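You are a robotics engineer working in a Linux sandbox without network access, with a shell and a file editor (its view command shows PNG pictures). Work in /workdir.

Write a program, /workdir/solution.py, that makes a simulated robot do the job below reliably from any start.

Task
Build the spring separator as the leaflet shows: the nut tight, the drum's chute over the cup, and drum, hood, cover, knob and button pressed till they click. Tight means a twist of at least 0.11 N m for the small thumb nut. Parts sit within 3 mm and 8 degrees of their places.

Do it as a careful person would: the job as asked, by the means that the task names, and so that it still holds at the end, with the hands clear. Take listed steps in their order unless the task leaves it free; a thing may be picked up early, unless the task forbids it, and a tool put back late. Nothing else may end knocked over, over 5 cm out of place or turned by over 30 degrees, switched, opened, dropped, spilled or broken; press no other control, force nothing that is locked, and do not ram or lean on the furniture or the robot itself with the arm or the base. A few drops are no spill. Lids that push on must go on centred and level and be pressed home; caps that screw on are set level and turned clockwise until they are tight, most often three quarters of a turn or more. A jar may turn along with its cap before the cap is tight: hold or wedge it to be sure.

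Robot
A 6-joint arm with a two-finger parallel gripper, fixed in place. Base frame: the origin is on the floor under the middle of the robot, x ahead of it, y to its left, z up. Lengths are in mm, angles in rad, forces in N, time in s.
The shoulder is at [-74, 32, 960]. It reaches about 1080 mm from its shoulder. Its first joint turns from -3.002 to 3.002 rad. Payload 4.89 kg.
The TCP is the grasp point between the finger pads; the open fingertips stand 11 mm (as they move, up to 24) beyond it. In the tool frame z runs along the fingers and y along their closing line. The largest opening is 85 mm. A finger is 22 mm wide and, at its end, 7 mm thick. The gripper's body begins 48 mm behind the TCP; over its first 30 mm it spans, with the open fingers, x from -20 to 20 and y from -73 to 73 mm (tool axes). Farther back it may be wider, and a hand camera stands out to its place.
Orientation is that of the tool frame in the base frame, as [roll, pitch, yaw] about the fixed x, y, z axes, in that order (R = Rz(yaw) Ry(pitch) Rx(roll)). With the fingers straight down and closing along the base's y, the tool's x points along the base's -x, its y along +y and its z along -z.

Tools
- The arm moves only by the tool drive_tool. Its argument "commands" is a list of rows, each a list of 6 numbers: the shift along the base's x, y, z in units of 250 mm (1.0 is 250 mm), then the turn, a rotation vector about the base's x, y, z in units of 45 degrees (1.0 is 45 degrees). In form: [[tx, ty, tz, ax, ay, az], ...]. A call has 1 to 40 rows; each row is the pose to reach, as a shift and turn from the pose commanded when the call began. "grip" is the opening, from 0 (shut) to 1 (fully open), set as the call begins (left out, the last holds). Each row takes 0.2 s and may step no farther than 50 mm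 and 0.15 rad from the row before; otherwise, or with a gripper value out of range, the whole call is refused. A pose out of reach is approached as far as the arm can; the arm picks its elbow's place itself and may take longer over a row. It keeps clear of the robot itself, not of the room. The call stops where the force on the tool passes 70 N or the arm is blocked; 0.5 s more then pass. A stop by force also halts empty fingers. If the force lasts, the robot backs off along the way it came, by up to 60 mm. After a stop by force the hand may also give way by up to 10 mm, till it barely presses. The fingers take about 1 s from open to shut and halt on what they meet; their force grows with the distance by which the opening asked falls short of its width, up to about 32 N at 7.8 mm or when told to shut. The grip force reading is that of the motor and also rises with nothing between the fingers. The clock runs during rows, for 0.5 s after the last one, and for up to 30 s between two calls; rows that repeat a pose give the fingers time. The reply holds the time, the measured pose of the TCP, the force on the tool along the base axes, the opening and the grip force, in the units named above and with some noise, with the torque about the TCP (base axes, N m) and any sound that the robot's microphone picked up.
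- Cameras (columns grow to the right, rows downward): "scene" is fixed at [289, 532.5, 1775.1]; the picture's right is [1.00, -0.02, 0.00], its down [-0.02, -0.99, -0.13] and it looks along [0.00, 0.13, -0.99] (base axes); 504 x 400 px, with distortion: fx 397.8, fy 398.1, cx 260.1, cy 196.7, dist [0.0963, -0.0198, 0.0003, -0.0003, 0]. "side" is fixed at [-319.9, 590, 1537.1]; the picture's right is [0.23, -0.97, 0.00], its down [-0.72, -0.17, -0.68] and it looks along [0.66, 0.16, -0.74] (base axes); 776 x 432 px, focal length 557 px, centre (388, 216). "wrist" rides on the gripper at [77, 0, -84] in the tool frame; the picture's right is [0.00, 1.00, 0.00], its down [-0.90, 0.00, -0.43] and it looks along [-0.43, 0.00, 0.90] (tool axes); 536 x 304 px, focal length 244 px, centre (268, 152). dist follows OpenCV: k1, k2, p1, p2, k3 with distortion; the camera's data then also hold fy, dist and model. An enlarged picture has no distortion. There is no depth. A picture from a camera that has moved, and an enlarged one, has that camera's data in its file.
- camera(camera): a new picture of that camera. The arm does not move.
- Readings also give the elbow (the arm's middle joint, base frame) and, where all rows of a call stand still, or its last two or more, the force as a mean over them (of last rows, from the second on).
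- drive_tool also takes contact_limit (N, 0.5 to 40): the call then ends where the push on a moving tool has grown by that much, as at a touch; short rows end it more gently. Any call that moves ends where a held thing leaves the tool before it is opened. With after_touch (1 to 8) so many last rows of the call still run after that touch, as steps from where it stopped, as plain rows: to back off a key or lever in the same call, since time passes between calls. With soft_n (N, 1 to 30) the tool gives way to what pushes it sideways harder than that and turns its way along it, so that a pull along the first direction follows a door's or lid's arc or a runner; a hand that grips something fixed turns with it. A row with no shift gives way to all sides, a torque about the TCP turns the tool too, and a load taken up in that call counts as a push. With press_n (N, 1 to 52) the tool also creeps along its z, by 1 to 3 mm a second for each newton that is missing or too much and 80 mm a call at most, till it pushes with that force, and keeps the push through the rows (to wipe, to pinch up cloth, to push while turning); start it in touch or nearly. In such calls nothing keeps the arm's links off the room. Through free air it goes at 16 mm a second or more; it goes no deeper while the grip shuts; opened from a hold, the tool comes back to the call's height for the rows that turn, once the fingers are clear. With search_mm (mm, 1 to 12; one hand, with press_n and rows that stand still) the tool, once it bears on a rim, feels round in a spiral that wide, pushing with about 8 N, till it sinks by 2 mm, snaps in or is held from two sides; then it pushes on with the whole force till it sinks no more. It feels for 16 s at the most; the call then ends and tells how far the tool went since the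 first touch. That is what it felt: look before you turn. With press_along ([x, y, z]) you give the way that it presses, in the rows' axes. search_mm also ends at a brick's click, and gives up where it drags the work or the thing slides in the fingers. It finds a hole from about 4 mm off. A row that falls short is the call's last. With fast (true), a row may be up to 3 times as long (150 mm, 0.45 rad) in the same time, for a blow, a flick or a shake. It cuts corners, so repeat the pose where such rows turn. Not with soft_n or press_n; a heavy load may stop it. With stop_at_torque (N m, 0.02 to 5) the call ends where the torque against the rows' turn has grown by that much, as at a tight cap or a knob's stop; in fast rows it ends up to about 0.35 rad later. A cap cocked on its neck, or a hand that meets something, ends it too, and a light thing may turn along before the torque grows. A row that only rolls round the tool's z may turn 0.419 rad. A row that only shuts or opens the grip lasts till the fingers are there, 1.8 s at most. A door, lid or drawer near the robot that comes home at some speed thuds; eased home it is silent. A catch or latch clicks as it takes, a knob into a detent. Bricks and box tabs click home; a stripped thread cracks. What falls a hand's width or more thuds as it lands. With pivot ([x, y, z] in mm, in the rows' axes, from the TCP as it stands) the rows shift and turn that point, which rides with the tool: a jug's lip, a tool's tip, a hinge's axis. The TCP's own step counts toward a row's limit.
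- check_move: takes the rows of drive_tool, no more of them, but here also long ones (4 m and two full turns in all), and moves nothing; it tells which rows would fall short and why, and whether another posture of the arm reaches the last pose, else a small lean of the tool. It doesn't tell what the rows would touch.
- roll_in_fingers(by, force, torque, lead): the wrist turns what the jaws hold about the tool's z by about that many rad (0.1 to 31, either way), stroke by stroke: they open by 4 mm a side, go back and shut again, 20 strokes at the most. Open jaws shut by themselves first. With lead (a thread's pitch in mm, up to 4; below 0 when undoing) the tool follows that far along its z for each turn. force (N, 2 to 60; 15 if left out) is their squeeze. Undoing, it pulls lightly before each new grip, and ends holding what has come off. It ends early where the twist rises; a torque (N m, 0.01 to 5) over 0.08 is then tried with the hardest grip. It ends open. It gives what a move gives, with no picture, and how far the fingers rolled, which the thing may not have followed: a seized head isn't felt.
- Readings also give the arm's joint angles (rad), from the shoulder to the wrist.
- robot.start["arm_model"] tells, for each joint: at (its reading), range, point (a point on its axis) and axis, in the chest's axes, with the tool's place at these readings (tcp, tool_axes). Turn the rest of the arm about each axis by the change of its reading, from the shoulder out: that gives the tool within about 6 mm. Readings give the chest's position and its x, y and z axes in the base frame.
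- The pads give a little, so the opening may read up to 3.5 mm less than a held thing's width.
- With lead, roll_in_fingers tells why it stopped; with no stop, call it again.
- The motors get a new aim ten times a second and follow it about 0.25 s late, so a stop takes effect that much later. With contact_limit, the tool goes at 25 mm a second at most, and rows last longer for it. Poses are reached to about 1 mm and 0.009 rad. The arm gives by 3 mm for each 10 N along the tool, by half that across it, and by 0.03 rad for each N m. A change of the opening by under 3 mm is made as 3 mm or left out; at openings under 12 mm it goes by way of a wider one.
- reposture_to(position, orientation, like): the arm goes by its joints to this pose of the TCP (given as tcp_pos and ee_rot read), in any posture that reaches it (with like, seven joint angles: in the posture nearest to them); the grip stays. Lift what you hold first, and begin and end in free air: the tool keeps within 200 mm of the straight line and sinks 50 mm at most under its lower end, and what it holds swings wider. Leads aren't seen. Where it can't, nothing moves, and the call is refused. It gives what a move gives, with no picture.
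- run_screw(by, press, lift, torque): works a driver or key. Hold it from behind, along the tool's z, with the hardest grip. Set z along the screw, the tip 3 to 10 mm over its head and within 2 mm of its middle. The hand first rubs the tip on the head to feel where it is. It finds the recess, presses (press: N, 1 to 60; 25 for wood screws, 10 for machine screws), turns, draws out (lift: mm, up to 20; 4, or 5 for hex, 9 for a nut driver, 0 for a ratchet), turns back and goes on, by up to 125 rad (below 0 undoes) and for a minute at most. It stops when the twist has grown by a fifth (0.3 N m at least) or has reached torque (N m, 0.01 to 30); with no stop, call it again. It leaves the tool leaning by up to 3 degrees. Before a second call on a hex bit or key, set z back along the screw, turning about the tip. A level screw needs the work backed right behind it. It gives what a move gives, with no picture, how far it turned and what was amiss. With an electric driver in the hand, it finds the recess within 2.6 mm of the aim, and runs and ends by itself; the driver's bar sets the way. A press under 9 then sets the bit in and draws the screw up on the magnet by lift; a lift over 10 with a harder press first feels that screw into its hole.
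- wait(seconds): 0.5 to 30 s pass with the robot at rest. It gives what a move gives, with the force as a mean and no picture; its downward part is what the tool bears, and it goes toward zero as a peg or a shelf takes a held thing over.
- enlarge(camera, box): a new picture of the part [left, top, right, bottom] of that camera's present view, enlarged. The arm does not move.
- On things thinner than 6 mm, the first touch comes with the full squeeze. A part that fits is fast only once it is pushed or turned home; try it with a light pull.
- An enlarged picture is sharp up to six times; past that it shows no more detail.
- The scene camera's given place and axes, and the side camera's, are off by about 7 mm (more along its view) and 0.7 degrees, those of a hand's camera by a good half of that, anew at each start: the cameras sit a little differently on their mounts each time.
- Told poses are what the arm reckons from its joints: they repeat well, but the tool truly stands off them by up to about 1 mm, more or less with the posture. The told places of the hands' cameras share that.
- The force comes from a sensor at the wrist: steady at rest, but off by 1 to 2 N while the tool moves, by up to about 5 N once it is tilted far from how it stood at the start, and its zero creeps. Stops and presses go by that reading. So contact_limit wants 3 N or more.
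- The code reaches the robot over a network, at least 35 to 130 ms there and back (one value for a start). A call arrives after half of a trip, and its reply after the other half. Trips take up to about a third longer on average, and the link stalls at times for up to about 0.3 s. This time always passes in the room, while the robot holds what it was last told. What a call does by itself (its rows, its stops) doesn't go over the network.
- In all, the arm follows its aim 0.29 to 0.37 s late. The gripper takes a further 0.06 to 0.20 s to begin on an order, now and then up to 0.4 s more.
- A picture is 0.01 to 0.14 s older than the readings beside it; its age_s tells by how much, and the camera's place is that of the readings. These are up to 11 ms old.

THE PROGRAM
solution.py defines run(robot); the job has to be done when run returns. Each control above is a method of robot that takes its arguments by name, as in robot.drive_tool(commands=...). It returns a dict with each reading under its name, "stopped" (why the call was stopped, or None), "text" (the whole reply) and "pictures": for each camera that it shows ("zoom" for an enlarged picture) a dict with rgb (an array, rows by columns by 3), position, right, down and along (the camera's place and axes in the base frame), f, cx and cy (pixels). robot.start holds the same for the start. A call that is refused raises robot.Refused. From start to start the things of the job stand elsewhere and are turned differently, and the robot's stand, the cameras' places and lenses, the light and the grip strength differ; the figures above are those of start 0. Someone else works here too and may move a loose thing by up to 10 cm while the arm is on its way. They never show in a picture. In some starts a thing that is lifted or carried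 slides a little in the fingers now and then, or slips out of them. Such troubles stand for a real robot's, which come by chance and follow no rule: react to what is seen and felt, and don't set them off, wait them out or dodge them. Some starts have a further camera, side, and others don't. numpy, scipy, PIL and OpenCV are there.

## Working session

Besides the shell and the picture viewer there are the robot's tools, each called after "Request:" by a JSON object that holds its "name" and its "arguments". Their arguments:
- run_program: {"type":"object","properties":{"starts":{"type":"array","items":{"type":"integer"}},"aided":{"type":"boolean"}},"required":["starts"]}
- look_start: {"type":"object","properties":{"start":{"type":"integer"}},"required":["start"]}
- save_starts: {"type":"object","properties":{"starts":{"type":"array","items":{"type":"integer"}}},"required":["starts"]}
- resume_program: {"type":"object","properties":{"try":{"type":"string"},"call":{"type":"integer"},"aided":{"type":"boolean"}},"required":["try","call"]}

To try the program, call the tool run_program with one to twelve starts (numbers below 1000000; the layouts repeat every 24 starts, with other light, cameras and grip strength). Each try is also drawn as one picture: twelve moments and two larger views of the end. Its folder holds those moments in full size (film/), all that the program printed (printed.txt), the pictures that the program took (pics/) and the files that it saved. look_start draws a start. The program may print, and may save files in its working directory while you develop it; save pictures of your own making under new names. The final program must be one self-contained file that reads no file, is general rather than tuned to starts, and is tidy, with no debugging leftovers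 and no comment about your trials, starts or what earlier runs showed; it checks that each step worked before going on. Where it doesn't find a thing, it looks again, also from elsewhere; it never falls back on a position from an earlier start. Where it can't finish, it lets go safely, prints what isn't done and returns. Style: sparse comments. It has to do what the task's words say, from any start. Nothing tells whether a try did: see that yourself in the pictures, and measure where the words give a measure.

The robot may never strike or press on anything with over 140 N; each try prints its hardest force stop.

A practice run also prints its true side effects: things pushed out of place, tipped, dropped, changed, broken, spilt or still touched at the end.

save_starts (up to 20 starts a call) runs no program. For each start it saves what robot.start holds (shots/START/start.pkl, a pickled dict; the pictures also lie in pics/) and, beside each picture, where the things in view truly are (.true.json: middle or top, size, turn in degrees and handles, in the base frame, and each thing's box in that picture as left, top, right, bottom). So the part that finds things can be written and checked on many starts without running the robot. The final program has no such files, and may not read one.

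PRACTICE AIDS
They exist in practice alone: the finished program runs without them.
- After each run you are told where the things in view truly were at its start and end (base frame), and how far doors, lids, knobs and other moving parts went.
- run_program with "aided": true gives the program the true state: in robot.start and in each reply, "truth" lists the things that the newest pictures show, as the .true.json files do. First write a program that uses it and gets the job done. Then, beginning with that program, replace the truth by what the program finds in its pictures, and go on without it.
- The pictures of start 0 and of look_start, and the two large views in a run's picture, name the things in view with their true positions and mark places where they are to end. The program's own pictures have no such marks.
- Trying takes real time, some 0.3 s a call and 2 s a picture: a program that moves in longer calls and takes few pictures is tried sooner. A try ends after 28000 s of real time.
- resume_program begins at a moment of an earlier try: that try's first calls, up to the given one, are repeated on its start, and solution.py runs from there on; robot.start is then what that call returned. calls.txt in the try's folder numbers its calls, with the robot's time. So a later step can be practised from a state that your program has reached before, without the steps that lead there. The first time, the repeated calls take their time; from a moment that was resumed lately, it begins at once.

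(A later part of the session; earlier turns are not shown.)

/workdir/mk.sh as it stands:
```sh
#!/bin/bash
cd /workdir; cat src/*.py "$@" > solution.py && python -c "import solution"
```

View /workdir/runs/024_start4811/film.png

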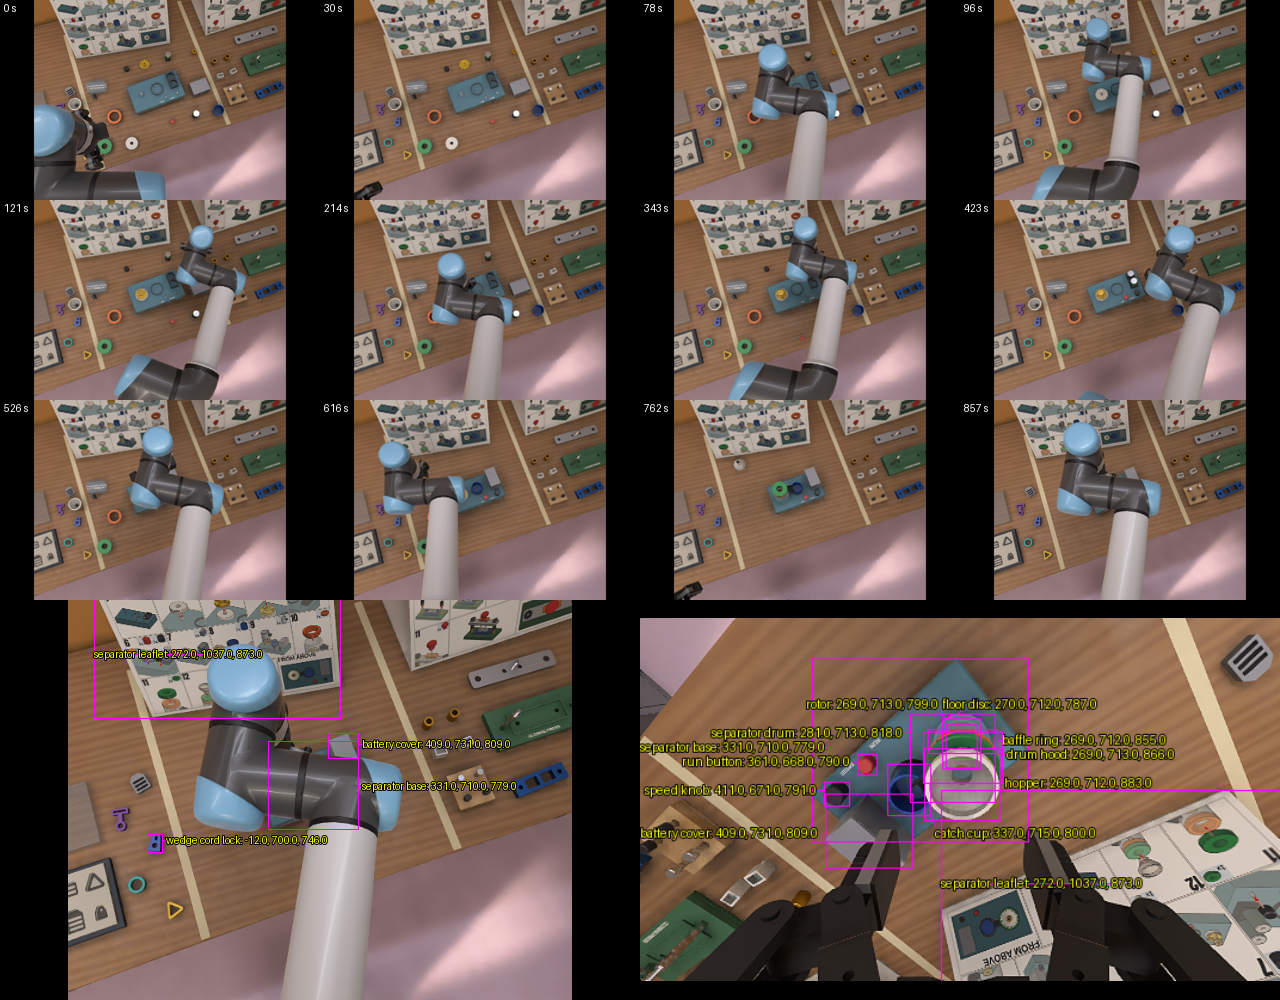

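Request:
{"name": "run_program", "arguments": {"starts": [4812,4813,4814,4815,4816,4817,4818,4819,4820,4821,4822,4823]}}

```text
start 4812: the program ran to its end; ended at 719 s after 398 calls; force stops 0; side effects: none; picture: runs/025_start4812/film.png
truly, at the start (base frame, mm): separator base middle [672.0, 453.0, 779.0], turned -45.0 degrees; floor disc middle [598.0, 311.0, 745.0], turned -103.0 degrees; rotor middle [674.0, 270.0, 747.0], turned 32.0 degrees; catch cup middle [719.0, 222.0, 758.0], turned -45.0 degrees; baffle ring middle [558.0, 645.0, 749.0], turned -37.0 degrees; hopper middle [542.0, 401.0, 758.0], turned -88.0 degrees; battery middle [737.0, 527.0, 765.0], turned -154.0 degrees; battery middle [794.0, 285.0, 765.0], turned -10.0 degrees; small thumb nut middle [459.0, 557.0, 747.0], turned 55.0 degrees; separator drum middle [661.0, 725.0, 765.0], turned 51.0 degrees; drum hood middle [476.0, 485.0, 750.0], turned 34.0 degrees; battery cover middle [868.0, 449.0, 761.0], turned 20.0 degrees; speed knob middle [842.0, 262.0, 749.0], turned 7.0 degrees; run button middle [494.0, 356.0, 747.0], turned 174.0 degrees; triangle ring middle [353.0, 583.0, 745.0], turned -25.0 degrees; round ring middle [362.0, 670.0, 745.0], turned -45.0 degrees
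truly, at the end (base frame, mm): separator base middle [671.0, 453.0, 779.0], turned -45.0 degrees; floor disc middle [631.0, 500.0, 787.0], turned -137.0 degrees; rotor middle [631.0, 500.0, 799.0], turned 135.0 degrees; catch cup middle [679.0, 452.0, 800.0], turned -109.0 degrees; baffle ring middle [631.0, 500.0, 855.0], turned -72.0 degrees; hopper middle [630.0, 500.0, 883.0], turned -73.0 degrees; battery middle [728.0, 400.0, 807.0], turned -149.0 degrees; battery middle [750.0, 422.0, 807.0], turned 54.0 degrees; small thumb nut middle [631.0, 500.0, 813.0], turned -30.0 degrees; separator drum middle [639.0, 491.0, 818.0], turned -46.0 degrees; drum hood middle [631.0, 500.0, 866.0], turned 101.0 degrees; battery cover middle [739.0, 410.0, 809.0], turned -45.0 degrees; speed knob middle [697.0, 368.0, 791.0], turned 72.0 degrees; run button middle [661.0, 402.0, 790.0], turned 169.0 degrees; wedge cord lock middle [451.0, 680.0, 746.0], turned -70.0 degrees; ladder lock middle [547.0, 777.0, 745.0], turned -30.0 degrees

start 4813: the program ran to its end; ended at 879 s after 492 calls; force stops 0; side effects: none; picture: runs/025_start4813/film.png
truly, at the start (base frame, mm): separator base middle [268.0, 716.0, 779.0], turned -7.0 degrees; floor disc middle [126.0, 592.0, 745.0], turned 82.0 degrees; rotor middle [200.0, 601.0, 747.0], turned -5.0 degrees; catch cup middle [497.0, 633.0, 758.0], turned -110.0 degrees; baffle ring middle [100.0, 687.0, 749.0], turned -88.0 degrees; hopper middle [293.0, 883.0, 758.0], turned 124.0 degrees; battery middle [433.0, 736.0, 765.0], turned 174.0 degrees; battery middle [485.0, 737.0, 765.0], turned -155.0 degrees; small thumb nut middle [22.0, 579.0, 747.0], turned 76.0 degrees; separator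 drum middle [62.0, 801.0, 765.0], turned 44.0 degrees; drum hood middle [15.0, 649.0, 750.0], turned -89.0 degrees; battery cover middle [529.0, 882.0, 761.0], turned -111.0 degrees; speed knob middle [351.0, 583.0, 749.0], turned -68.0 degrees; run button middle [435.0, 589.0, 747.0], turned -99.0 degrees; locating pin middle [574.0, 624.0, 764.0], turned 0.0 degrees; locating pin middle [616.0, 624.0, 764.0], turned 0.0 degrees
truly, at the end (base frame, mm): separator base middle [268.0, 715.0, 779.0], turned -7.0 degrees; floor disc middle [208.0, 728.0, 787.0], turned 55.0 degrees; rotor middle [207.0, 728.0, 799.0], turned -7.0 degrees; catch cup middle [274.0, 719.0, 800.0], turned -152.0 degrees; baffle ring middle [207.0, 728.0, 855.0], turned 5.0 degrees; hopper middle [207.0, 728.0, 883.0], turned 118.0 degrees; battery middle [350.0, 739.0, 807.0], turned -103.0 degrees; battery middle [345.0, 707.0, 807.0], turned -132.0 degrees; small thumb nut middle [207.0, 728.0, 813.0], turned 148.0 degrees; separator drum middle [219.0, 727.0, 818.0], turned -7.0 degrees; drum hood middle [207.0, 728.0, 866.0], turned -46.0 degrees; battery cover middle [348.0, 724.0, 809.0], turned -7.0 degrees; speed knob middle [340.0, 664.0, 791.0], turned -75.0 degrees; run button middle [290.0, 669.0, 790.0], turned -65.0 degrees; wedge cord lock middle [-62.0, 750.0, 746.0], turned -25.0 degrees; triangle ring middle [-63.0, 612.0, 745.0], turned 20.0 degrees

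start 4814: the program ran to its end; ended at 674 s after 377 calls; force stops 0; side effects: none; picture: runs/025_start4814/film.png
truly, at the start (base frame, mm): separator base middle [305.0, 695.0, 779.0], turned 0.0 degrees; floor disc middle [185.0, 570.0, 745.0], turned -105.0 degrees; rotor middle [258.0, 549.0, 747.0], turned 1.0 degrees; catch cup middle [530.0, 578.0, 758.0], turned -93.0 degrees; baffle ring middle [94.0, 673.0, 749.0], turned -106.0 degrees; hopper middle [276.0, 805.0, 758.0], turned -22.0 degrees; battery middle [542.0, 653.0, 765.0], turned 109.0 degrees; battery middle [476.0, 649.0, 765.0], turned -54.0 degrees; small thumb nut middle [381.0, 821.0, 747.0], turned 0.0 degrees; separator drum middle [77.0, 899.0, 765.0], turned 4.0 degrees; drum hood middle [95.0, 559.0, 750.0], turned 7.0 degrees; battery cover middle [346.0, 525.0, 761.0], turned -73.0 degrees; speed knob middle [364.0, 600.0, 749.0], turned 70.0 degrees; run button middle [175.0, 511.0, 747.0], turned 150.0 degrees; triangle ring middle [-13.0, 562.0, 745.0], turned 20.0 degrees; round ring middle [-68.0, 630.0, 745.0], turned 0.0 degrees
truly, at the end (base frame, mm): separator base middle [305.0, 695.0, 779.0], turned 0.0 degrees; floor disc middle [243.0, 700.0, 787.0], turned -174.0 degrees; rotor middle [243.0, 700.0, 799.0], turned 90.0 degrees; catch cup middle [311.0, 700.0, 800.0], turned -124.0 degrees; baffle ring middle [243.0, 700.0, 855.0], turned -66.0 degrees; hopper middle [243.0, 700.0, 883.0], turned -72.0 degrees; battery middle [383.0, 728.0, 807.0], turned 158.0 degrees; battery middle [383.0, 696.0, 807.0], turned 46.0 degrees; small thumb nut middle [243.0, 700.0, 813.0], turned -23.0 degrees; separator drum middle [255.0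, 700.0, 818.0], turned 0.0 degrees; drum hood middle [243.0, 700.0, 866.0], turned -53.0 degrees; battery cover middle [383.0, 713.0, 809.0], turned -180.0 degrees; speed knob middle [383.0, 653.0, 791.0], turned 60.0 degrees; run button middle [333.0, 652.0, 790.0], turned 140.0 degrees; separator leaflet middle [377.0, 966.0, 873.0], turned -4.0 degrees; wedge cord lock middle [-12.0, 700.0, 746.0], turned -25.0 degrees

start 4815: the program ran to its end; ended at 637 s after 384 calls; force stops 0; side effects: none; picture: runs/025_start4815/film.png
truly, at the start (base frame, mm): separator base middle [746.0, 3.0, 779.0], turned -101.0 degrees; floor disc middle [583.0, 133.0, 745.0], turned -95.0 degrees; rotor middle [619.0, 9.0, 747.0], turned -57.0 degrees; catch cup middle [601.0, -144.0, 758.0], turned 152.0 degrees; baffle ring middle [709.0, 198.0, 749.0], turned -74.0 degrees; hopper middle [877.0, 31.0, 758.0], turned -121.0 degrees; battery middle [859.0, -230.0, 765.0], turned -6.0 degrees; battery middle [909.0, -177.0, 765.0], turned -136.0 degrees; small thumb nut middle [803.0, 172.0, 747.0], turned 120.0 degrees; separator drum middle [900.0, 157.0, 765.0], turned -7.0 degrees; drum hood middle [584.0, 212.0, 750.0], turned -92.0 degrees; battery cover middle [779.0, -234.0, 761.0], turned 0.0 degrees; speed knob middle [796.0, -165.0, 749.0], turned 162.0 degrees; run button middle [630.0, -55.0, 747.0], turned 49.0 degrees; triangle ring middle [612.0, 313.0, 745.0], turned -70.0 degrees
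truly, at the end (base frame, mm): separator base middle [746.0, 3.0, 779.0], turned -101.0 degrees; floor disc middle [762.0, 63.0, 787.0], turned -76.0 degrees; rotor middle [762.0, 63.0, 799.0], turned -11.0 degrees; catch cup middle [749.0, -4.0, 800.0], turned -169.0 degrees; baffle ring middle [762.0, 63.0, 855.0], turned -26.0 degrees; hopper middle [762.0, 63.0, 883.0], turned -161.0 degrees; battery middle [732.0, -74.0, 807.0], turned -6.0 degrees; battery middle [765.0, -79.0, 807.0], turned -167.0 degrees; small thumb nut middle [762.0, 63.0, 813.0], turned 143.0 degrees; separator drum middle [760.0, 51.0, 818.0], turned -101.0 degrees; drum hood middle [762.0, 63.0, 866.0], turned -43.0 degrees; battery cover middle [749.0, -77.0, 809.0], turned -101.0 degrees; speed knob middle [690.0, -66.0, 791.0], turned -119.0 degrees; run button middle [698.0, -16.0, 790.0], turned 58.0 degrees; wedge cord lock middle [750.0, 312.0, 746.0], turned -115.0 degrees; separator leaflet middle [1070.0, -33.0, 873.0], turned -94.0 degrees

start 4816: the program ran to its end; ended at 716 s after 401 calls; force stops 0; side effects: none; picture: runs/025_start4816/film.png
truly, at the start (base frame, mm): separator base middle [528.0, -470.0, 779.0], turned -134.0 degrees; floor disc middle [496.0, -272.0, 745.0], turned 94.0 degrees; rotor middle [437.0, -410.0, 747.0], turned 130.0 degrees; catch cup middle [361.0, -469.0, 758.0], turned 84.0 degrees; baffle ring middle [655.0, -257.0, 749.0], turned -137.0 degrees; hopper middle [791.0, -427.0, 758.0], turned 24.0 degrees; battery middle [494.0, -698.0, 765.0], turned 171.0 degrees; battery middle [402.0, -323.0, 765.0], turned -135.0 degrees; small thumb nut middle [214.0, -520.0, 747.0], turned 44.0 degrees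; separator drum middle [719.0, -354.0, 765.0], turned 48.0 degrees; drum hood middle [591.0, -192.0, 750.0], turned -91.0 degrees; battery cover middle [579.0, -600.0, 761.0], turned 145.0 degrees; speed knob middle [674.0, -512.0, 749.0], turned 164.0 degrees; run button middle [370.0, -655.0, 747.0], turned 112.0 degrees; triangle ring middle [654.0, -141.0, 745.0], turned -115.0 degrees; wedge cord lock middle [751.0, -239.0, 746.0], turned -160.0 degrees
truly, at the end (base frame, mm): separator base middle [528.0, -470.0, 779.0], turned -134.0 degrees; floor disc middle [574.0, -428.0, 787.0], turned 10.0 degrees; rotor middle [574.0, -428.0, 799.0], turned 136.0 degrees; catch cup middle [528.0, -478.0, 800.0], turned 130.0 degrees; baffle ring middle [574.0, -428.0, 855.0], turned -141.0 degrees; hopper middle [574.0, -428.0, 883.0], turned 21.0 degrees; battery middle [475.0, -527.0, 807.0], turned -152.0 degrees; battery middle [499.0, -550.0, 807.0], turned -128.0 degrees; small thumb nut middle [574.0, -428.0, 813.0], turned 15.0 degrees; separator drum middle [566.0, -437.0, 818.0], turned -134.0 degrees; drum hood middle [574.0, -428.0, 866.0], turned -134.0 degrees; battery cover middle [487.0, -539.0, 809.0], turned -134.0 degrees; speed knob middle [444.0, -497.0, 791.0], turned 170.0 degrees; run button middle [477.0, -460.0, 790.0], turned -161.0 degrees; wedge cord lock middle [751.0, -239.0, 746.0], turned -160.0 degrees; separator leaflet middle [682.0, -745.0, 873.0], turned -136.0 degrees

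start 4817: the program ran to its end; ended at 648 s after 365 calls; force stops 0; side effects: none; picture: runs/025_start4817/film.png
truly, at the start (base frame, mm): separator base middle [629.0, 342.0, 779.0], turned -50.0 degrees; floor disc middle [423.0, 398.0, 745.0], turned -48.0 degrees; rotor middle [443.0, 307.0, 747.0], turned -13.0 degrees; catch cup middle [677.0, 154.0, 758.0], turned 112.0 degrees; baffle ring middle [450.0, 499.0, 749.0], turned -64.0 degrees; hopper middle [672.0, 489.0, 758.0], turned 171.0 degrees; battery middle [785.0, 260.0, 765.0], turned 63.0 degrees; battery middle [724.0, 197.0, 765.0], turned 28.0 degrees; small thumb nut middle [486.0, 250.0, 747.0], turned 91.0 degrees; separator drum middle [527.0, 571.0, 776.0], turned -80.0 degrees; drum hood middle [337.0, 460.0, 750.0], turned -36.0 degrees; battery cover middle [781.0, 376.0, 761.0], turned -154.0 degrees; speed knob middle [706.0, 414.0, 749.0], turned -118.0 degrees; run button middle [373.0, 352.0, 747.0], turned -122.0 degrees; triangle ring middle [282.0, 512.0, 745.0], turned -25.0 degrees; round ring middle [291.0, 600.0, 745.0], turned -45.0 degrees
truly, at the end (base frame, mm): separator base middle [629.0, 342.0, 779.0], turned -50.0 degrees; floor disc middle [593.0, 393.0, 787.0], turned -118.0 degrees; rotor middle [592.0, 393.0, 799.0], turned -50.0 degrees; catch cup middle [637.0, 340.0, 800.0], turned 111.0 degrees; baffle ring middle [593.0, 393.0, 855.0], turned -64.0 degrees; hopper middle [593.0, 392.0, 883.0], turned -169.0 degrees; battery middle [680.0, 284.0, 807.0], turned 123.0 degrees; battery middle [705.0, 304.0, 807.0], turned 38.0 degrees; small thumb nut middle [593.0, 393.0, 813.0], turned 55.0 degrees; separator drum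 middle [601.0, 384.0, 818.0], turned -51.0 degrees; drum hood middle [593.0, 393.0, 866.0], turned 4.0 degrees; battery cover middle [693.0, 294.0, 809.0], turned -50.0 degrees; speed knob middle [647.0, 255.0, 791.0], turned -98.0 degrees; run button middle [614.0, 293.0, 790.0], turned -141.0 degrees; separator leaflet middle [850.0, 537.0, 873.0], turned -48.0 degrees; wedge cord lock middle [380.0, 609.0, 746.0], turned -70.0 degrees

start 4818: the program ran to its end; ended at 643 s after 366 calls; force stops 0; side effects: none; picture: runs/025_start4818/film.png
truly, at the start (base frame, mm): separator base middle [389.0, 594.0, 779.0], turned -45.0 degrees; floor disc middle [219.0, 590.0, 745.0], turned -47.0 degrees; rotor middle [449.0, 429.0, 747.0], turned -151.0 degrees; catch cup middle [593.0, 499.0, 758.0], turned 57.0 degrees; baffle ring middle [288.0, 495.0, 749.0], turned -138.0 degrees; hopper middle [486.0, 724.0, 758.0], turned -102.0 degrees; battery middle [546.0, 424.0, 765.0], turned 145.0 degrees; battery middle [351.0, 463.0, 765.0], turned -66.0 degrees; small thumb nut middle [598.0, 582.0, 747.0], turned -110.0 degrees; separator drum middle [268.0, 795.0, 765.0], turned 45.0 degrees; drum hood middle [385.0, 385.0, 750.0], turned 138.0 degrees; battery cover middle [477.0, 344.0, 761.0], turned -58.0 degrees; speed knob middle [700.0, 581.0, 749.0], turned -82.0 degrees; run button middle [495.0, 482.0, 747.0], turned 0.0 degrees; punch middle [559.0, 313.0, 767.0], turned -45.0 degrees; locating pin middle [529.0, 283.0, 764.0], turned -45.0 degrees
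truly, at the end (base frame, mm): separator base middle [389.0, 594.0, 779.0], turned -45.0 degrees; floor disc middle [348.0, 641.0, 787.0], turned 18.0 degrees; rotor middle [349.0, 641.0, 799.0], turned 135.0 degrees; catch cup middle [397.0, 594.0, 800.0], turned 142.0 degrees; baffle ring middle [348.0, 641.0, 855.0], turned -143.0 degrees; hopper middle [348.0, 641.0, 883.0], turned -117.0 degrees; battery middle [446.0, 540.0, 807.0], turned 170.0 degrees; battery middle [468.0, 563.0, 807.0], turned -11.0 degrees; small thumb nut middle [348.0, 641.0, 813.0], turned -83.0 degrees; separator drum middle [357.0, 633.0, 818.0], turned -45.0 degrees; drum hood middle [348.0, 641.0, 866.0], turned 133.0 degrees; battery cover middle [457.0, 552.0, 809.0], turned -45.0 degrees; speed knob middle [414.0, 509.0, 791.0], turned -127.0 degrees; run button middle [378.0, 544.0, 790.0], turned -75.0 degrees; wedge cord lock middle [168.0, 822.0, 746.0], turned -70.0 degrees; separator leaflet middle [606.0, 840.0, 873.0], turned -44.0 degrees

start 4819: the program ran to its end; ended at 660 s after 380 calls; force stops 0; side effects: none; picture: runs/025_start4819/film.png
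truly, at the start (base frame, mm): separator base middle [305.0, 695.0, 779.0], turned 0.0 degrees; floor disc middle [213.0, 580.0, 745.0], turned -2.0 degrees; rotor middle [300.0, 551.0, 747.0], turned -100.0 degrees; catch cup middle [481.0, 640.0, 758.0], turned 96.0 degrees; baffle ring middle [104.0, 681.0, 749.0], turned 2.0 degrees; hopper middle [240.0, 807.0, 758.0], turned 109.0 degrees; battery middle [450.0, 538.0, 765.0], turned -79.0 degrees; battery middle [513.0, 558.0, 765.0], turned -121.0 degrees; small thumb nut middle [569.0, 526.0, 747.0], turned -147.0 degrees; separator drum middle [80.0, 771.0, 765.0], turned -4.0 degrees; drum hood middle [70.0, 592.0, 750.0], turned -80.0 degrees; battery cover middle [482.0, 776.0, 761.0], turned 19.0 degrees; speed knob middle [399.0, 808.0, 749.0], turned 116.0 degrees; run button middle [184.0, 525.0, 747.0], turned -43.0 degrees; locating pin middle [624.0, 574.0, 764.0], turned 0.0 degrees; punch middle [624.0, 616.0, 767.0], turned 0.0 degrees
truly, at the end (base frame, mm): separator base middle [305.0, 695.0, 779.0], turned 0.0 degrees; floor disc middle [243.0, 700.0, 787.0], turned -82.0 degrees; rotor middle [244.0, 700.0, 799.0], turned -180.0 degrees; catch cup middle [311.0, 700.0, 800.0], turned 86.0 degrees; baffle ring middle [243.0, 700.0, 855.0], turned 32.0 degrees; hopper middle [242.0, 700.0, 883.0], turned 129.0 degrees; battery middle [383.0, 696.0, 807.0], turned -59.0 degrees; battery middle [383.0, 729.0, 807.0], turned -81.0 degrees; small thumb nut middle [243.0, 700.0, 813.0], turned 148.0 degrees; separator drum middle [255.0, 700.0, 818.0], turned 0.0 degrees; drum hood middle [243.0, 700.0, 866.0], turned -70.0 degrees; battery cover middle [383.0, 713.0, 809.0], turned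 -180.0 degrees; speed knob middle [383.0, 653.0, 791.0], turned 67.0 degrees; run button middle [333.0, 652.0, 790.0], turned -53.0 degrees; separator leaflet middle [260.0, 1003.0, 873.0], turned 9.0 degrees; wedge cord lock middle [-12.0, 700.0, 746.0], turned -25.0 degrees

start 4820: the program ran to its end; ended at 791 s after 444 calls; force stops 0; side effects: none; picture: runs/025_start4820/film.png
truly, at the start (base frame, mm): separator base middle [305.0, 745.0, 779.0], turned 0.0 degrees; floor disc middle [201.0, 863.0, 745.0], turned 112.0 degrees; rotor middle [69.0, 650.0, 747.0], turned -17.0 degrees; catch cup middle [550.0, 603.0, 758.0], turned 17.0 degrees; baffle ring middle [342.0, 584.0, 749.0], turned 46.0 degrees; hopper middle [494.0, 897.0, 758.0], turned 147.0 degrees; battery middle [459.0, 692.0, 765.0], turned -25.0 degrees; battery middle [468.0, 570.0, 765.0], turned -135.0 degrees; small thumb nut middle [355.0, 838.0, 747.0], turned -3.0 degrees; separator drum middle [82.0, 812.0, 765.0], turned -172.0 degrees; drum hood middle [196.0, 609.0, 750.0], turned -8.0 degrees; battery cover middle [496.0, 798.0, 761.0], turned -13.0 degrees; speed knob middle [552.0, 691.0, 749.0], turned -74.0 degrees; run button middle [125.0, 656.0, 747.0], turned -155.0 degrees
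truly, at the end (base frame, mm): separator base middle [305.0, 745.0, 779.0], turned 0.0 degrees; floor disc middle [243.0, 750.0, 787.0], turned 62.0 degrees; rotor middle [242.0, 750.0, 799.0], turned -90.0 degrees; catch cup middle [311.0, 750.0, 800.0], turned -32.0 degrees; baffle ring middle [242.0, 750.0, 855.0], turned -14.0 degrees; hopper middle [243.0, 750.0, 883.0], turned 167.0 degrees; battery middle [382.0, 747.0, 807.0], turned 64.0 degrees; battery middle [382.0, 779.0, 807.0], turned 121.0 degrees; small thumb nut middle [243.0, 750.0, 813.0], turned -34.0 degrees; separator drum middle [255.0, 750.0, 818.0], turned 0.0 degrees; drum hood middle [243.0, 750.0, 866.0], turned -58.0 degrees; battery cover middle [383.0, 763.0, 809.0], turned 180.0 degrees; speed knob middle [383.0, 703.0, 791.0], turned -84.0 degrees; run button middle [333.0, 702.0, 790.0], turned -165.0 degrees; separator leaflet middle [221.0, 1053.0, 873.0], turned 1.0 degrees; wedge cord lock middle [-12.0, 750.0, 746.0], turned -25.0 degrees

start 4821: the program ran to its end; ended at 757 s after 412 calls; force stops 0; side effects: none; picture: runs/025_start4821/film.png
truly, at the start (base frame, mm): separator base middle [205.0, 795.0, 779.0], turned 0.0 degrees; floor disc middle [173.0, 910.0, 745.0], turned 40.0 degrees; rotor middle [383.0, 635.0, 747.0], turned -16.0 degrees; catch cup middle [405.0, 739.0, 758.0], turned -147.0 degrees; baffle ring middle [11.0, 745.0, 749.0], turned 8.0 degrees; hopper middle [274.0, 952.0, 758.0], turned 94.0 degrees; battery middle [444.0, 627.0, 765.0], turned -55.0 degrees; battery middle [101.0, 904.0, 765.0], turned 111.0 degrees; small thumb nut middle [230.0, 697.0, 747.0], turned 96.0 degrees; separator drum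 middle [-28.0, 862.0, 765.0], turned -178.0 degrees; drum hood middle [52.0, 655.0, 750.0], turned 80.0 degrees; battery cover middle [404.0, 912.0, 761.0], turned 177.0 degrees; speed knob middle [285.0, 644.0, 749.0], turned -174.0 degrees; run button middle [159.0, 654.0, 747.0], turned 38.0 degrees; triangle ring middle [-113.0, 662.0, 745.0], turned 20.0 degrees; round ring middle [-168.0, 730.0, 745.0], turned 0.0 degrees
truly, at the end (base frame, mm): separator base middle [205.0, 795.0, 779.0], turned 0.0 degrees; floor disc middle [143.0, 801.0, 787.0], turned -60.0 degrees; rotor middle [143.0, 801.0, 799.0], turned 90.0 degrees; catch cup middle [211.0, 800.0, 800.0], turned -177.0 degrees; baffle ring middle [143.0, 800.0, 855.0], turned -53.0 degrees; hopper middle [142.0, 801.0, 883.0], turned 134.0 degrees; battery middle [282.0, 797.0, 807.0], turned -46.0 degrees; battery middle [283.0, 829.0, 807.0], turned 111.0 degrees; small thumb nut middle [143.0, 800.0, 813.0], turned 60.0 degrees; separator drum middle [155.0, 800.0, 818.0], turned 0.0 degrees; drum hood middle [143.0, 800.0, 866.0], turned 100.0 degrees; battery cover middle [283.0, 813.0, 809.0], turned -180.0 degrees; speed knob middle [283.0, 753.0, 791.0], turned -174.0 degrees; run button middle [233.0, 752.0, 790.0], turned 78.0 degrees; wedge cord lock middle [-112.0, 800.0, 746.0], turned -25.0 degrees; separator leaflet middle [144.0, 1128.0, 873.0], turned 9.0 degrees

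start 4822: the program ran to its end; ended at 693 s after 388 calls; force stops 0; side effects: none; picture: runs/025_start4822/film.png
truly, at the start (base frame, mm): separator base middle [648.0, 395.0, 779.0], turned -57.0 degrees; floor disc middle [428.0, 398.0, 745.0], turned -46.0 degrees; rotor middle [545.0, 307.0, 747.0], turned 56.0 degrees; catch cup middle [686.0, 129.0, 758.0], turned -112.0 degrees; baffle ring middle [512.0, 544.0, 749.0], turned -59.0 degrees; hopper middle [619.0, 600.0, 758.0], turned -134.0 degrees; battery middle [475.0, 465.0, 765.0], turned -98.0 degrees; battery middle [790.0, 315.0, 765.0], turned -140.0 degrees; small thumb nut middle [665.0, 200.0, 747.0], turned 115.0 degrees; separator drum middle [583.0, 680.0, 765.0], turned -137.0 degrees; drum hood middle [365.0, 466.0, 750.0], turned -118.0 degrees; battery cover middle [767.0, 475.0, 761.0], turned -174.0 degrees; speed knob middle [873.0, 334.0, 749.0], turned 110.0 degrees; run button middle [728.0, 243.0, 747.0], turned -154.0 degrees; locating pin middle [776.0, 106.0, 764.0], turned -45.0 degrees; punch middle [806.0, 136.0, 767.0], turned -45.0 degrees
truly, at the end (base frame, mm): separator base middle [647.0, 395.0, 779.0], turned -56.0 degrees; floor disc middle [617.0, 450.0, 787.0], turned -143.0 degrees; rotor middle [618.0, 449.0, 799.0], turned 33.0 degrees; catch cup middle [655.0, 391.0, 800.0], turned -59.0 degrees; baffle ring middle [617.0, 448.0, 855.0], turned -115.0 degrees; hopper middle [617.0, 449.0, 883.0], turned -150.0 degrees; battery middle [718.0, 348.0, 807.0], turned -95.0 degrees; battery middle [691.0, 330.0, 807.0], turned -77.0 degrees; small thumb nut middle [617.0, 449.0, 813.0], turned 169.0 degrees; separator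 drum middle [624.0, 439.0, 818.0], turned -57.0 degrees; drum hood middle [617.0, 449.0, 866.0], turned -145.0 degrees; battery cover middle [705.0, 339.0, 809.0], turned -57.0 degrees; speed knob middle [655.0, 306.0, 791.0], turned 82.0 degrees; run button middle [627.0, 348.0, 790.0], turned -80.0 degrees; separator leaflet middle [909.0, 604.0, 873.0], turned -53.0 degrees; wedge cord lock middle [416.0, 645.0, 746.0], turned -70.0 degrees

start 4823: the program ran to its end; ended at 489 s after 266 calls; force stops 0; side effects: none; picture: runs/025_start4823/film.png
truly, at the start (base frame, mm): separator base middle [255.0, 745.0, 779.0], turned 0.0 degrees; floor disc middle [189.0, 634.0, 745.0], turned -132.0 degrees; rotor middle [333.0, 872.0, 747.0], turned 120.0 degrees; catch cup middle [382.0, 627.0, 758.0], turned -72.0 degrees; baffle ring middle [75.0, 742.0, 749.0], turned -36.0 degrees; hopper middle [186.0, 893.0, 758.0], turned 147.0 degrees; battery middle [422.0, 774.0, 765.0], turned 74.0 degrees; battery middle [161.0, 560.0, 765.0], turned 43.0 degrees; small thumb nut middle [491.0, 676.0, 747.0], turned -166.0 degrees; separator drum middle [44.0, 880.0, 765.0], turned 140.0 degrees; drum hood middle [35.0, 638.0, 750.0], turned -22.0 degrees; battery cover middle [424.0, 868.0, 761.0], turned 89.0 degrees; speed knob middle [285.0, 634.0, 749.0], turned -29.0 degrees; run button middle [450.0, 608.0, 747.0], turned 113.0 degrees
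truly, at the end (base frame, mm): separator base middle [283.0, 735.0, 779.0], turned -1.0 degrees; floor disc middle [221.0, 741.0, 787.0], turned 157.0 degrees; rotor middle [221.0, 741.0, 799.0], turned 180.0 degrees; catch cup middle [382.0, 627.0, 758.0], turned -72.0 degrees; baffle ring middle [75.0, 742.0, 749.0], turned -36.0 degrees; hopper middle [186.0, 893.0, 758.0], turned 147.0 degrees; battery middle [422.0, 774.0, 765.0], turned 74.0 degrees; battery middle [161.0, 560.0, 765.0], turned 43.0 degrees; small thumb nut middle [279.0, 742.0, 789.0], turned -133.0 degrees; separator drum middle [44.0, 880.0, 765.0], turned 140.0 degrees; drum hood middle [35.0, 638.0, 750.0], turned -22.0 degrees; battery cover middle [424.0, 868.0, 761.0], turned 89.0 degrees; speed knob middle [285.0, 634.0, 749.0], turned -29.0 degrees; run button middle [450.0, 608.0, 747.0], turned 113.0 degrees; locating pin middle [574.0, 624.0, 764.0], turned 0.0 degrees; locating pin middle [616.0, 624.0, 764.0], turned 0.0 degrees
Stopped: the nut was not found. Not done: nut, rear battery, front battery, button, knob, cover, cup, drum, ring, hood, hopper.
```

View /workdir/runs/025_start4823/film.png

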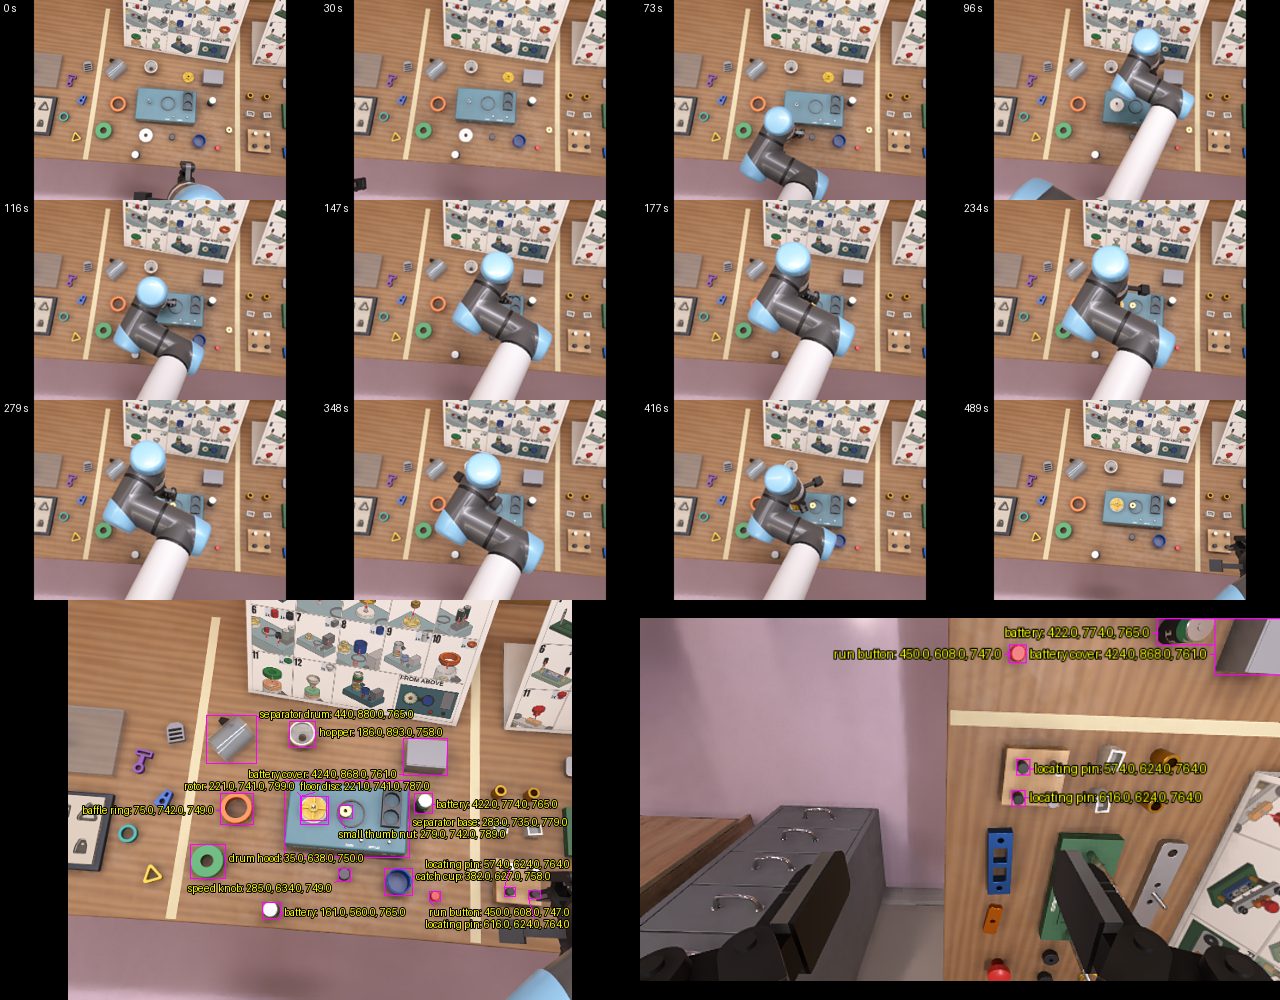

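```bash
cd /workdir; for d in runs/025_*; do echo $d printed=$(wc -c < $d/printed.txt) waits=$(grep -c 'wait' $d/calls.txt) rolls=$(grep -c roll_in $d/calls.txt); done; cat dev/hook.py; cat dev/show.py; sed -n 60,130p runs/025_start4823/calls.txt | tr '\n' ';'; ls runs/025_start4823/pics | wc -l
```

```text
runs/025_start4812 printed=0 waits=0 rolls=3
runs/025_start4813 printed=0 waits=2 rolls=3
runs/025_start4814 printed=0 waits=0 rolls=3
runs/025_start4815 printed=0 waits=1 rolls=3
runs/025_start4816 printed=0 waits=0 rolls=3
runs/025_start4817 printed=0 waits=0 rolls=3
runs/025_start4818 printed=0 waits=0 rolls=3
runs/025_start4819 printed=0 waits=0 rolls=3
runs/025_start4820 printed=0 waits=1 rolls=3
runs/025_start4821 printed=0 waits=0 rolls=3
runs/025_start4822 printed=0 waits=0 rolls=3
runs/025_start4823 printed=128 waits=1 rolls=0


# ---- development hooks
import pickle, time, traceback
np.set_printoptions(precision=2, suppress=True, linewidth=200)
LOG=[]; NCALL=[0]
import builtins,sys
_lf=[]
def note(*a,**k):
    if not _lf: _lf.append(open('log.txt','w'))
    builtins.print(*a,file=_lf[0],flush=True)
def tell(*a): note(*a);builtins.print(*a)
print=tell
STD=('time','tcp_pos','ee_rot','contact_force','moment','gripper_width','grip_force','joint angles','elbow','chest position','chest axes',"joints allow a turn about the tool's z of",'mean force')
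class Spy:
    def __init__(s,robot): s._r=robot;s.start=robot.start;s.Refused=robot.Refused;s.truth=robot.start.get('truth')
    def __getattr__(s,k):
        f=getattr(s._r,k)
        def g(**kw):
            NCALL[0]+=1
            r=f(**kw)
            if r.get('truth'): s.truth=r['truth']
            if 'tcp_pos' in r:
                ex=[l[:230] for l in r['text'].split('\n') if l.split(':')[0] not in STD and not l.startswith('stops so far')]
                o={a:(round(b,2) if isinstance(b,float) else b) for a,b in kw.items() if a!='commands'}
                note('  #%d %s t=%.0f'%(NCALL[0],k[:5],r['time']),len(kw.get('commands',[])),o,r['tcp_pos'],'F',r['contact_force'],'M',r['moment'],'w',r['gripper_width'],r['grip_force'],*ex)
            return r
        return g
_look=Arm.look
def look(self,*a,**k):
    v=_look(self,*a,**k);v.n=NCALL[0]
    v.rec=dict(n=v.n,rgb=v.rgb,f=v.f,c=v.centre,T=v.T.copy(),told=v.told,tool=getattr(v,'tool',None),w=getattr(v,'width',None),fits=[],truth=self.robot.truth,who=[f.name for f in traceback.extract_stack() if f.name not in ('look','g','tiles','<listcomp>')][-4:])
    r=getattr(getattr(self,'owner',None),'room',None)
    if r is not None: v.rec['room']=dict(base=r.base,table=r.table,built=dict(r.built),loose=dict(r.loose))
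    LOG.append(v.rec);return v
Arm.look=look
def shname(sh): return next((k for k,s in SHAPES.items() if s is sh),'?')
def desc(T): return '%s yaw %.1f tilt %.1f'%(T[:3,3],np.degrees(heading(T[:3,0])),np.degrees(angle(T[:3,2],Z)))
_support=support
def support(view,shape,T,blockers=(),within=1.6):
    s=_support(view,shape,T,blockers,within)
    if hasattr(view,'rec'):
        view.rec['fits'].append((shname(shape),T,list(blockers),s));view.rec['T']=view.T.copy()
        note('  @%d %s %s support %.2f'%(view.n,view.rec['who'][-1],shname(shape),s),desc(T))
    return s
_best_fit=best_fit
def best_fit(view,kind,poses,hidden):
    r=_best_fit(view,kind,poses,hidden)
    if hasattr(view,'rec') and view.rec['who'][-1] not in ('survey','look_around') and sys._getframe(1).f_code.co_name not in ('weigh','<listcomp>','find_chute'):
        note('  @%d %s %s fit %.2f'%(view.n,view.rec['who'][-1],kind,r[0]),desc(r[1]))
        view.rec['fits'].append((kind,r[1],list(hidden),r[0]))
    return r
def traced(cls,name,fmt):
    f=getattr(cls,name)
    def g(self,*a,**k):
        t=time.process_time();r=f(self,*a,**k);note(name,fmt(self,a,r),'cpu %.1f'%(time.process_time()-t));return r
    setattr(cls,name,g)
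def lean(T): return round(float(np.degrees(angle(T[:3,2],-Z))))
traced(Planner,'next_move',lambda s,a,r:(a[0].name,r[0],round(float(r[1][0]),1))+(() if r[1][1] is None else (r[1][1].width,'lean',lean(r[1][2]@r[1][1].T),lean(r[1][3]@r[1][1].T),'q6',s.kin.joints(np.array([r[1][2]@r[1][1].T,r[1][3]@r[1][1].T]))[0][:,5],r[1][3][:2,3])))
_ch=Builder.check_hold
def check_hold(self,*a,**k):
    h=self.held.T;r=_ch(self,*a,**k);g=self.held.T
    note('hold',self.held.step.name,r,'shift',g[:3,3]-h[:3,3],'turn',np.degrees(Rotation.from_matrix(g[:3,:3]@h[:3,:3].T).as_rotvec()));return r
Builder.check_hold=check_hold
traced(Builder,'lower',lambda s,a,r:(a[0].name,bool(r),np.round(s.offset(a[1]),2)))
traced(Builder,'finish',lambda s,a,r:(a[0].name,bool(r),s.room.built[a[0].name][:3,3]-a[0].home[:3,3],s.arm.sounds))
traced(Worker,'survey',lambda s,a,r:''.join('\n   %s %s'%(k,desc(T)) for k,T in s.room.loose.items()))
traced(Worker,'calibrate',lambda s,a,r:(s.arm.mount[:3,3],desc(s.room.base)))
traced(Worker,'find_base',lambda s,a,r:r)
traced(Worker,'search',lambda s,a,r:(a[0].name,desc(s.room.loose[a[0].name]) if a[0].name in s.room.loose else 'home'))
traced(Worker,'examine',lambda s,a,r:(a[0].name,r[0].n,desc(r[1]),apply(r[1],a[0].shape.middle)))
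for _n in ('slide_base','put_back'): traced(Builder,_n,lambda s,a,r:a)
_adv=Builder.advance
def advance(self,step):
    try: return _adv(self,step)
    except Trouble as e: note('TROUBLE',NCALL[0],step.name,str(e)[:100]);raise
Builder.advance=advance
_winit=Worker.__init__
def winit(self,robot): _winit(self,robot);self.arm.owner=self
Worker.__init__=winit
_run=run
def run(robot):
    t0=time.time()
    try: _run(Spy(robot))
    except Exception: tell(traceback.format_exc()[-700:])
    tell('real %.0f s, %d calls'%(time.time()-t0,NCALL[0]))
    pickle.dump(LOG,open('LOG.pkl','wb'))
exec(open('/workdir/dev/lib.py').read())
import functools
@functools.cache
def load(run): return {d['n']:d for d in pickle.load(open(f'/workdir/runs/{run}/LOG.pkl','rb'))}
def show(items,cols=3,s=1,plain=False):
    ims=[]
    for run,n in items:
        d=load(run)[n];v=mkview(d)
        best={f[0]:f for f in sorted(d['fits'],key=lambda f:f[3])}
        ims.append(draw(v,[] if plain else [(BASE if k=='base' else SHAPES[k],f[1],f[2]) for k,f in best.items() if k!='?'],s,f"{run[-7:]} {n} {d['who'][-1]} "+' '.join('%.2f'%f[3] for f in best.values())))
    cv2.imwrite('/workdir/pics/v.png',mont(ims,cols))
if __name__=='__main__':
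    a=sys.argv[1:];s=2 if 'x' in a else 1;items=[]
    for w in a:
        if '_' in w: run=w
        elif w.isdigit(): items.append((run,int(w)))
    show(items,3 if s==1 else 2,s,'p' in a)
60 104.6 s enlarge;61 104.7 s enlarge;62 105.6 s drive_tool;63 106.7 s drive_tool;64 107.9 s drive_tool;65 110.0 s drive_tool;66 110.1 s enlarge;67 114.3 s drive_tool;68 115.3 s drive_tool;69 116.4 s drive_tool;70 116.4 s enlarge;71 118.5 s drive_tool;72 119.6 s drive_tool;73 119.7 s enlarge;74 119.8 s enlarge;75 122.8 s drive_tool;76 122.9 s enlarge;77 124.1 s drive_tool;78 125.3 s drive_tool;79 125.4 s enlarge;80 127.2 s drive_tool;81 128.5 s drive_tool;82 129.3 s drive_tool;83 132.1 s drive_tool;84 133.7 s wait;85 135.1 s drive_tool;86 136.8 s drive_tool;87 136.9 s enlarge;88 137.0 s enlarge;89 138.4 s drive_tool;90 138.4 s enlarge;91 138.5 s enlarge;92 138.6 s enlarge;93 138.6 s enlarge;94 141.8 s drive_tool;95 141.9 s enlarge;96 146.5 s drive_tool;97 149.2 s drive_tool;98 151.0 s drive_tool;99 153.5 s drive_tool;100 154.8 s drive_tool;101 156.8 s drive_tool;102 156.9 s enlarge;103 161.1 s drive_tool;104 161.2 s enlarge;105 165.1 s drive_tool;106 165.1 s enlarge;107 169.0 s drive_tool;108 169.1 s enlarge;109 173.1 s drive_tool;110 177.0 s drive_tool;111 177.1 s enlarge;112 181.4 s drive_tool;113 181.5 s enlarge;114 185.4 s drive_tool;115 185.4 s enlarge;116 189.3 s drive_tool;117 189.4 s enlarge;118 193.4 s drive_tool;119 198.1 s drive_tool;120 198.2 s camera;121 198.8 s enlarge;122 200.7 s enlarge;123 200.7 s enlarge;124 200.8 s enlarge;125 200.9 s enlarge;126 200.9 s enlarge;127 201.0 s enlarge;128 201.1 s enlarge;129 201.2 s enlarge;130 201.2 s enlarge;274
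```

```bash
cd /workdir && cp -r src src_025 && cp solution.py solution_025.py && ./mk.sh dev/hook.py
```

```text
(no output)
```

Request:
{"name": "run_program", "arguments": {"starts": [4823]}}

```text
start 4823: the program ran to its end; ended at 740 s after 451 calls; force stops 0; side effects: none; picture: runs/026_start4823/film.png
truly, at the start (base frame, mm): separator base middle [255.0, 745.0, 779.0], turned 0.0 degrees; floor disc middle [189.0, 634.0, 745.0], turned -132.0 degrees; rotor middle [333.0, 872.0, 747.0], turned 120.0 degrees; catch cup middle [382.0, 627.0, 758.0], turned -72.0 degrees; baffle ring middle [75.0, 742.0, 749.0], turned -36.0 degrees; hopper middle [186.0, 893.0, 758.0], turned 147.0 degrees; battery middle [422.0, 774.0, 765.0], turned 74.0 degrees; battery middle [161.0, 560.0, 765.0], turned 43.0 degrees; small thumb nut middle [491.0, 676.0, 747.0], turned -166.0 degrees; separator drum middle [44.0, 880.0, 765.0], turned 140.0 degrees; drum hood middle [35.0, 638.0, 750.0], turned -22.0 degrees; battery cover middle [424.0, 868.0, 761.0], turned 89.0 degrees; speed knob middle [285.0, 634.0, 749.0], turned -29.0 degrees; run button middle [450.0, 608.0, 747.0], turned 113.0 degrees
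truly, at the end (base frame, mm): separator base middle [255.0, 745.0, 779.0], turned 0.0 degrees; floor disc middle [193.0, 750.0, 787.0], turned 158.0 degrees; rotor middle [193.0, 749.0, 799.0], turned 180.0 degrees; catch cup middle [260.0, 750.0, 800.0], turned -172.0 degrees; baffle ring middle [192.0, 750.0, 855.0], turned 24.0 degrees; hopper middle [192.0, 749.0, 883.0], turned 5.0 degrees; battery middle [332.0, 747.0, 807.0], turned 120.0 degrees; battery middle [332.0, 779.0, 807.0], turned 43.0 degrees; small thumb nut middle [193.0, 750.0, 813.0], turned 167.0 degrees; separator drum middle [205.0, 749.0, 818.0], turned 0.0 degrees; drum hood middle [193.0, 750.0, 866.0], turned 28.0 degrees; battery cover middle [333.0, 763.0, 809.0], turned 0.0 degrees; speed knob middle [333.0, 703.0, 791.0], turned -28.0 degrees; run button middle [283.0, 702.0, 790.0], turned -157.0 degrees; wedge cord lock middle [-62.0, 750.0, 746.0], turned -25.0 degrees; separator leaflet middle [286.0, 1059.0, 873.0], turned -6.0 degrees
real 783 s, 451 calls
```

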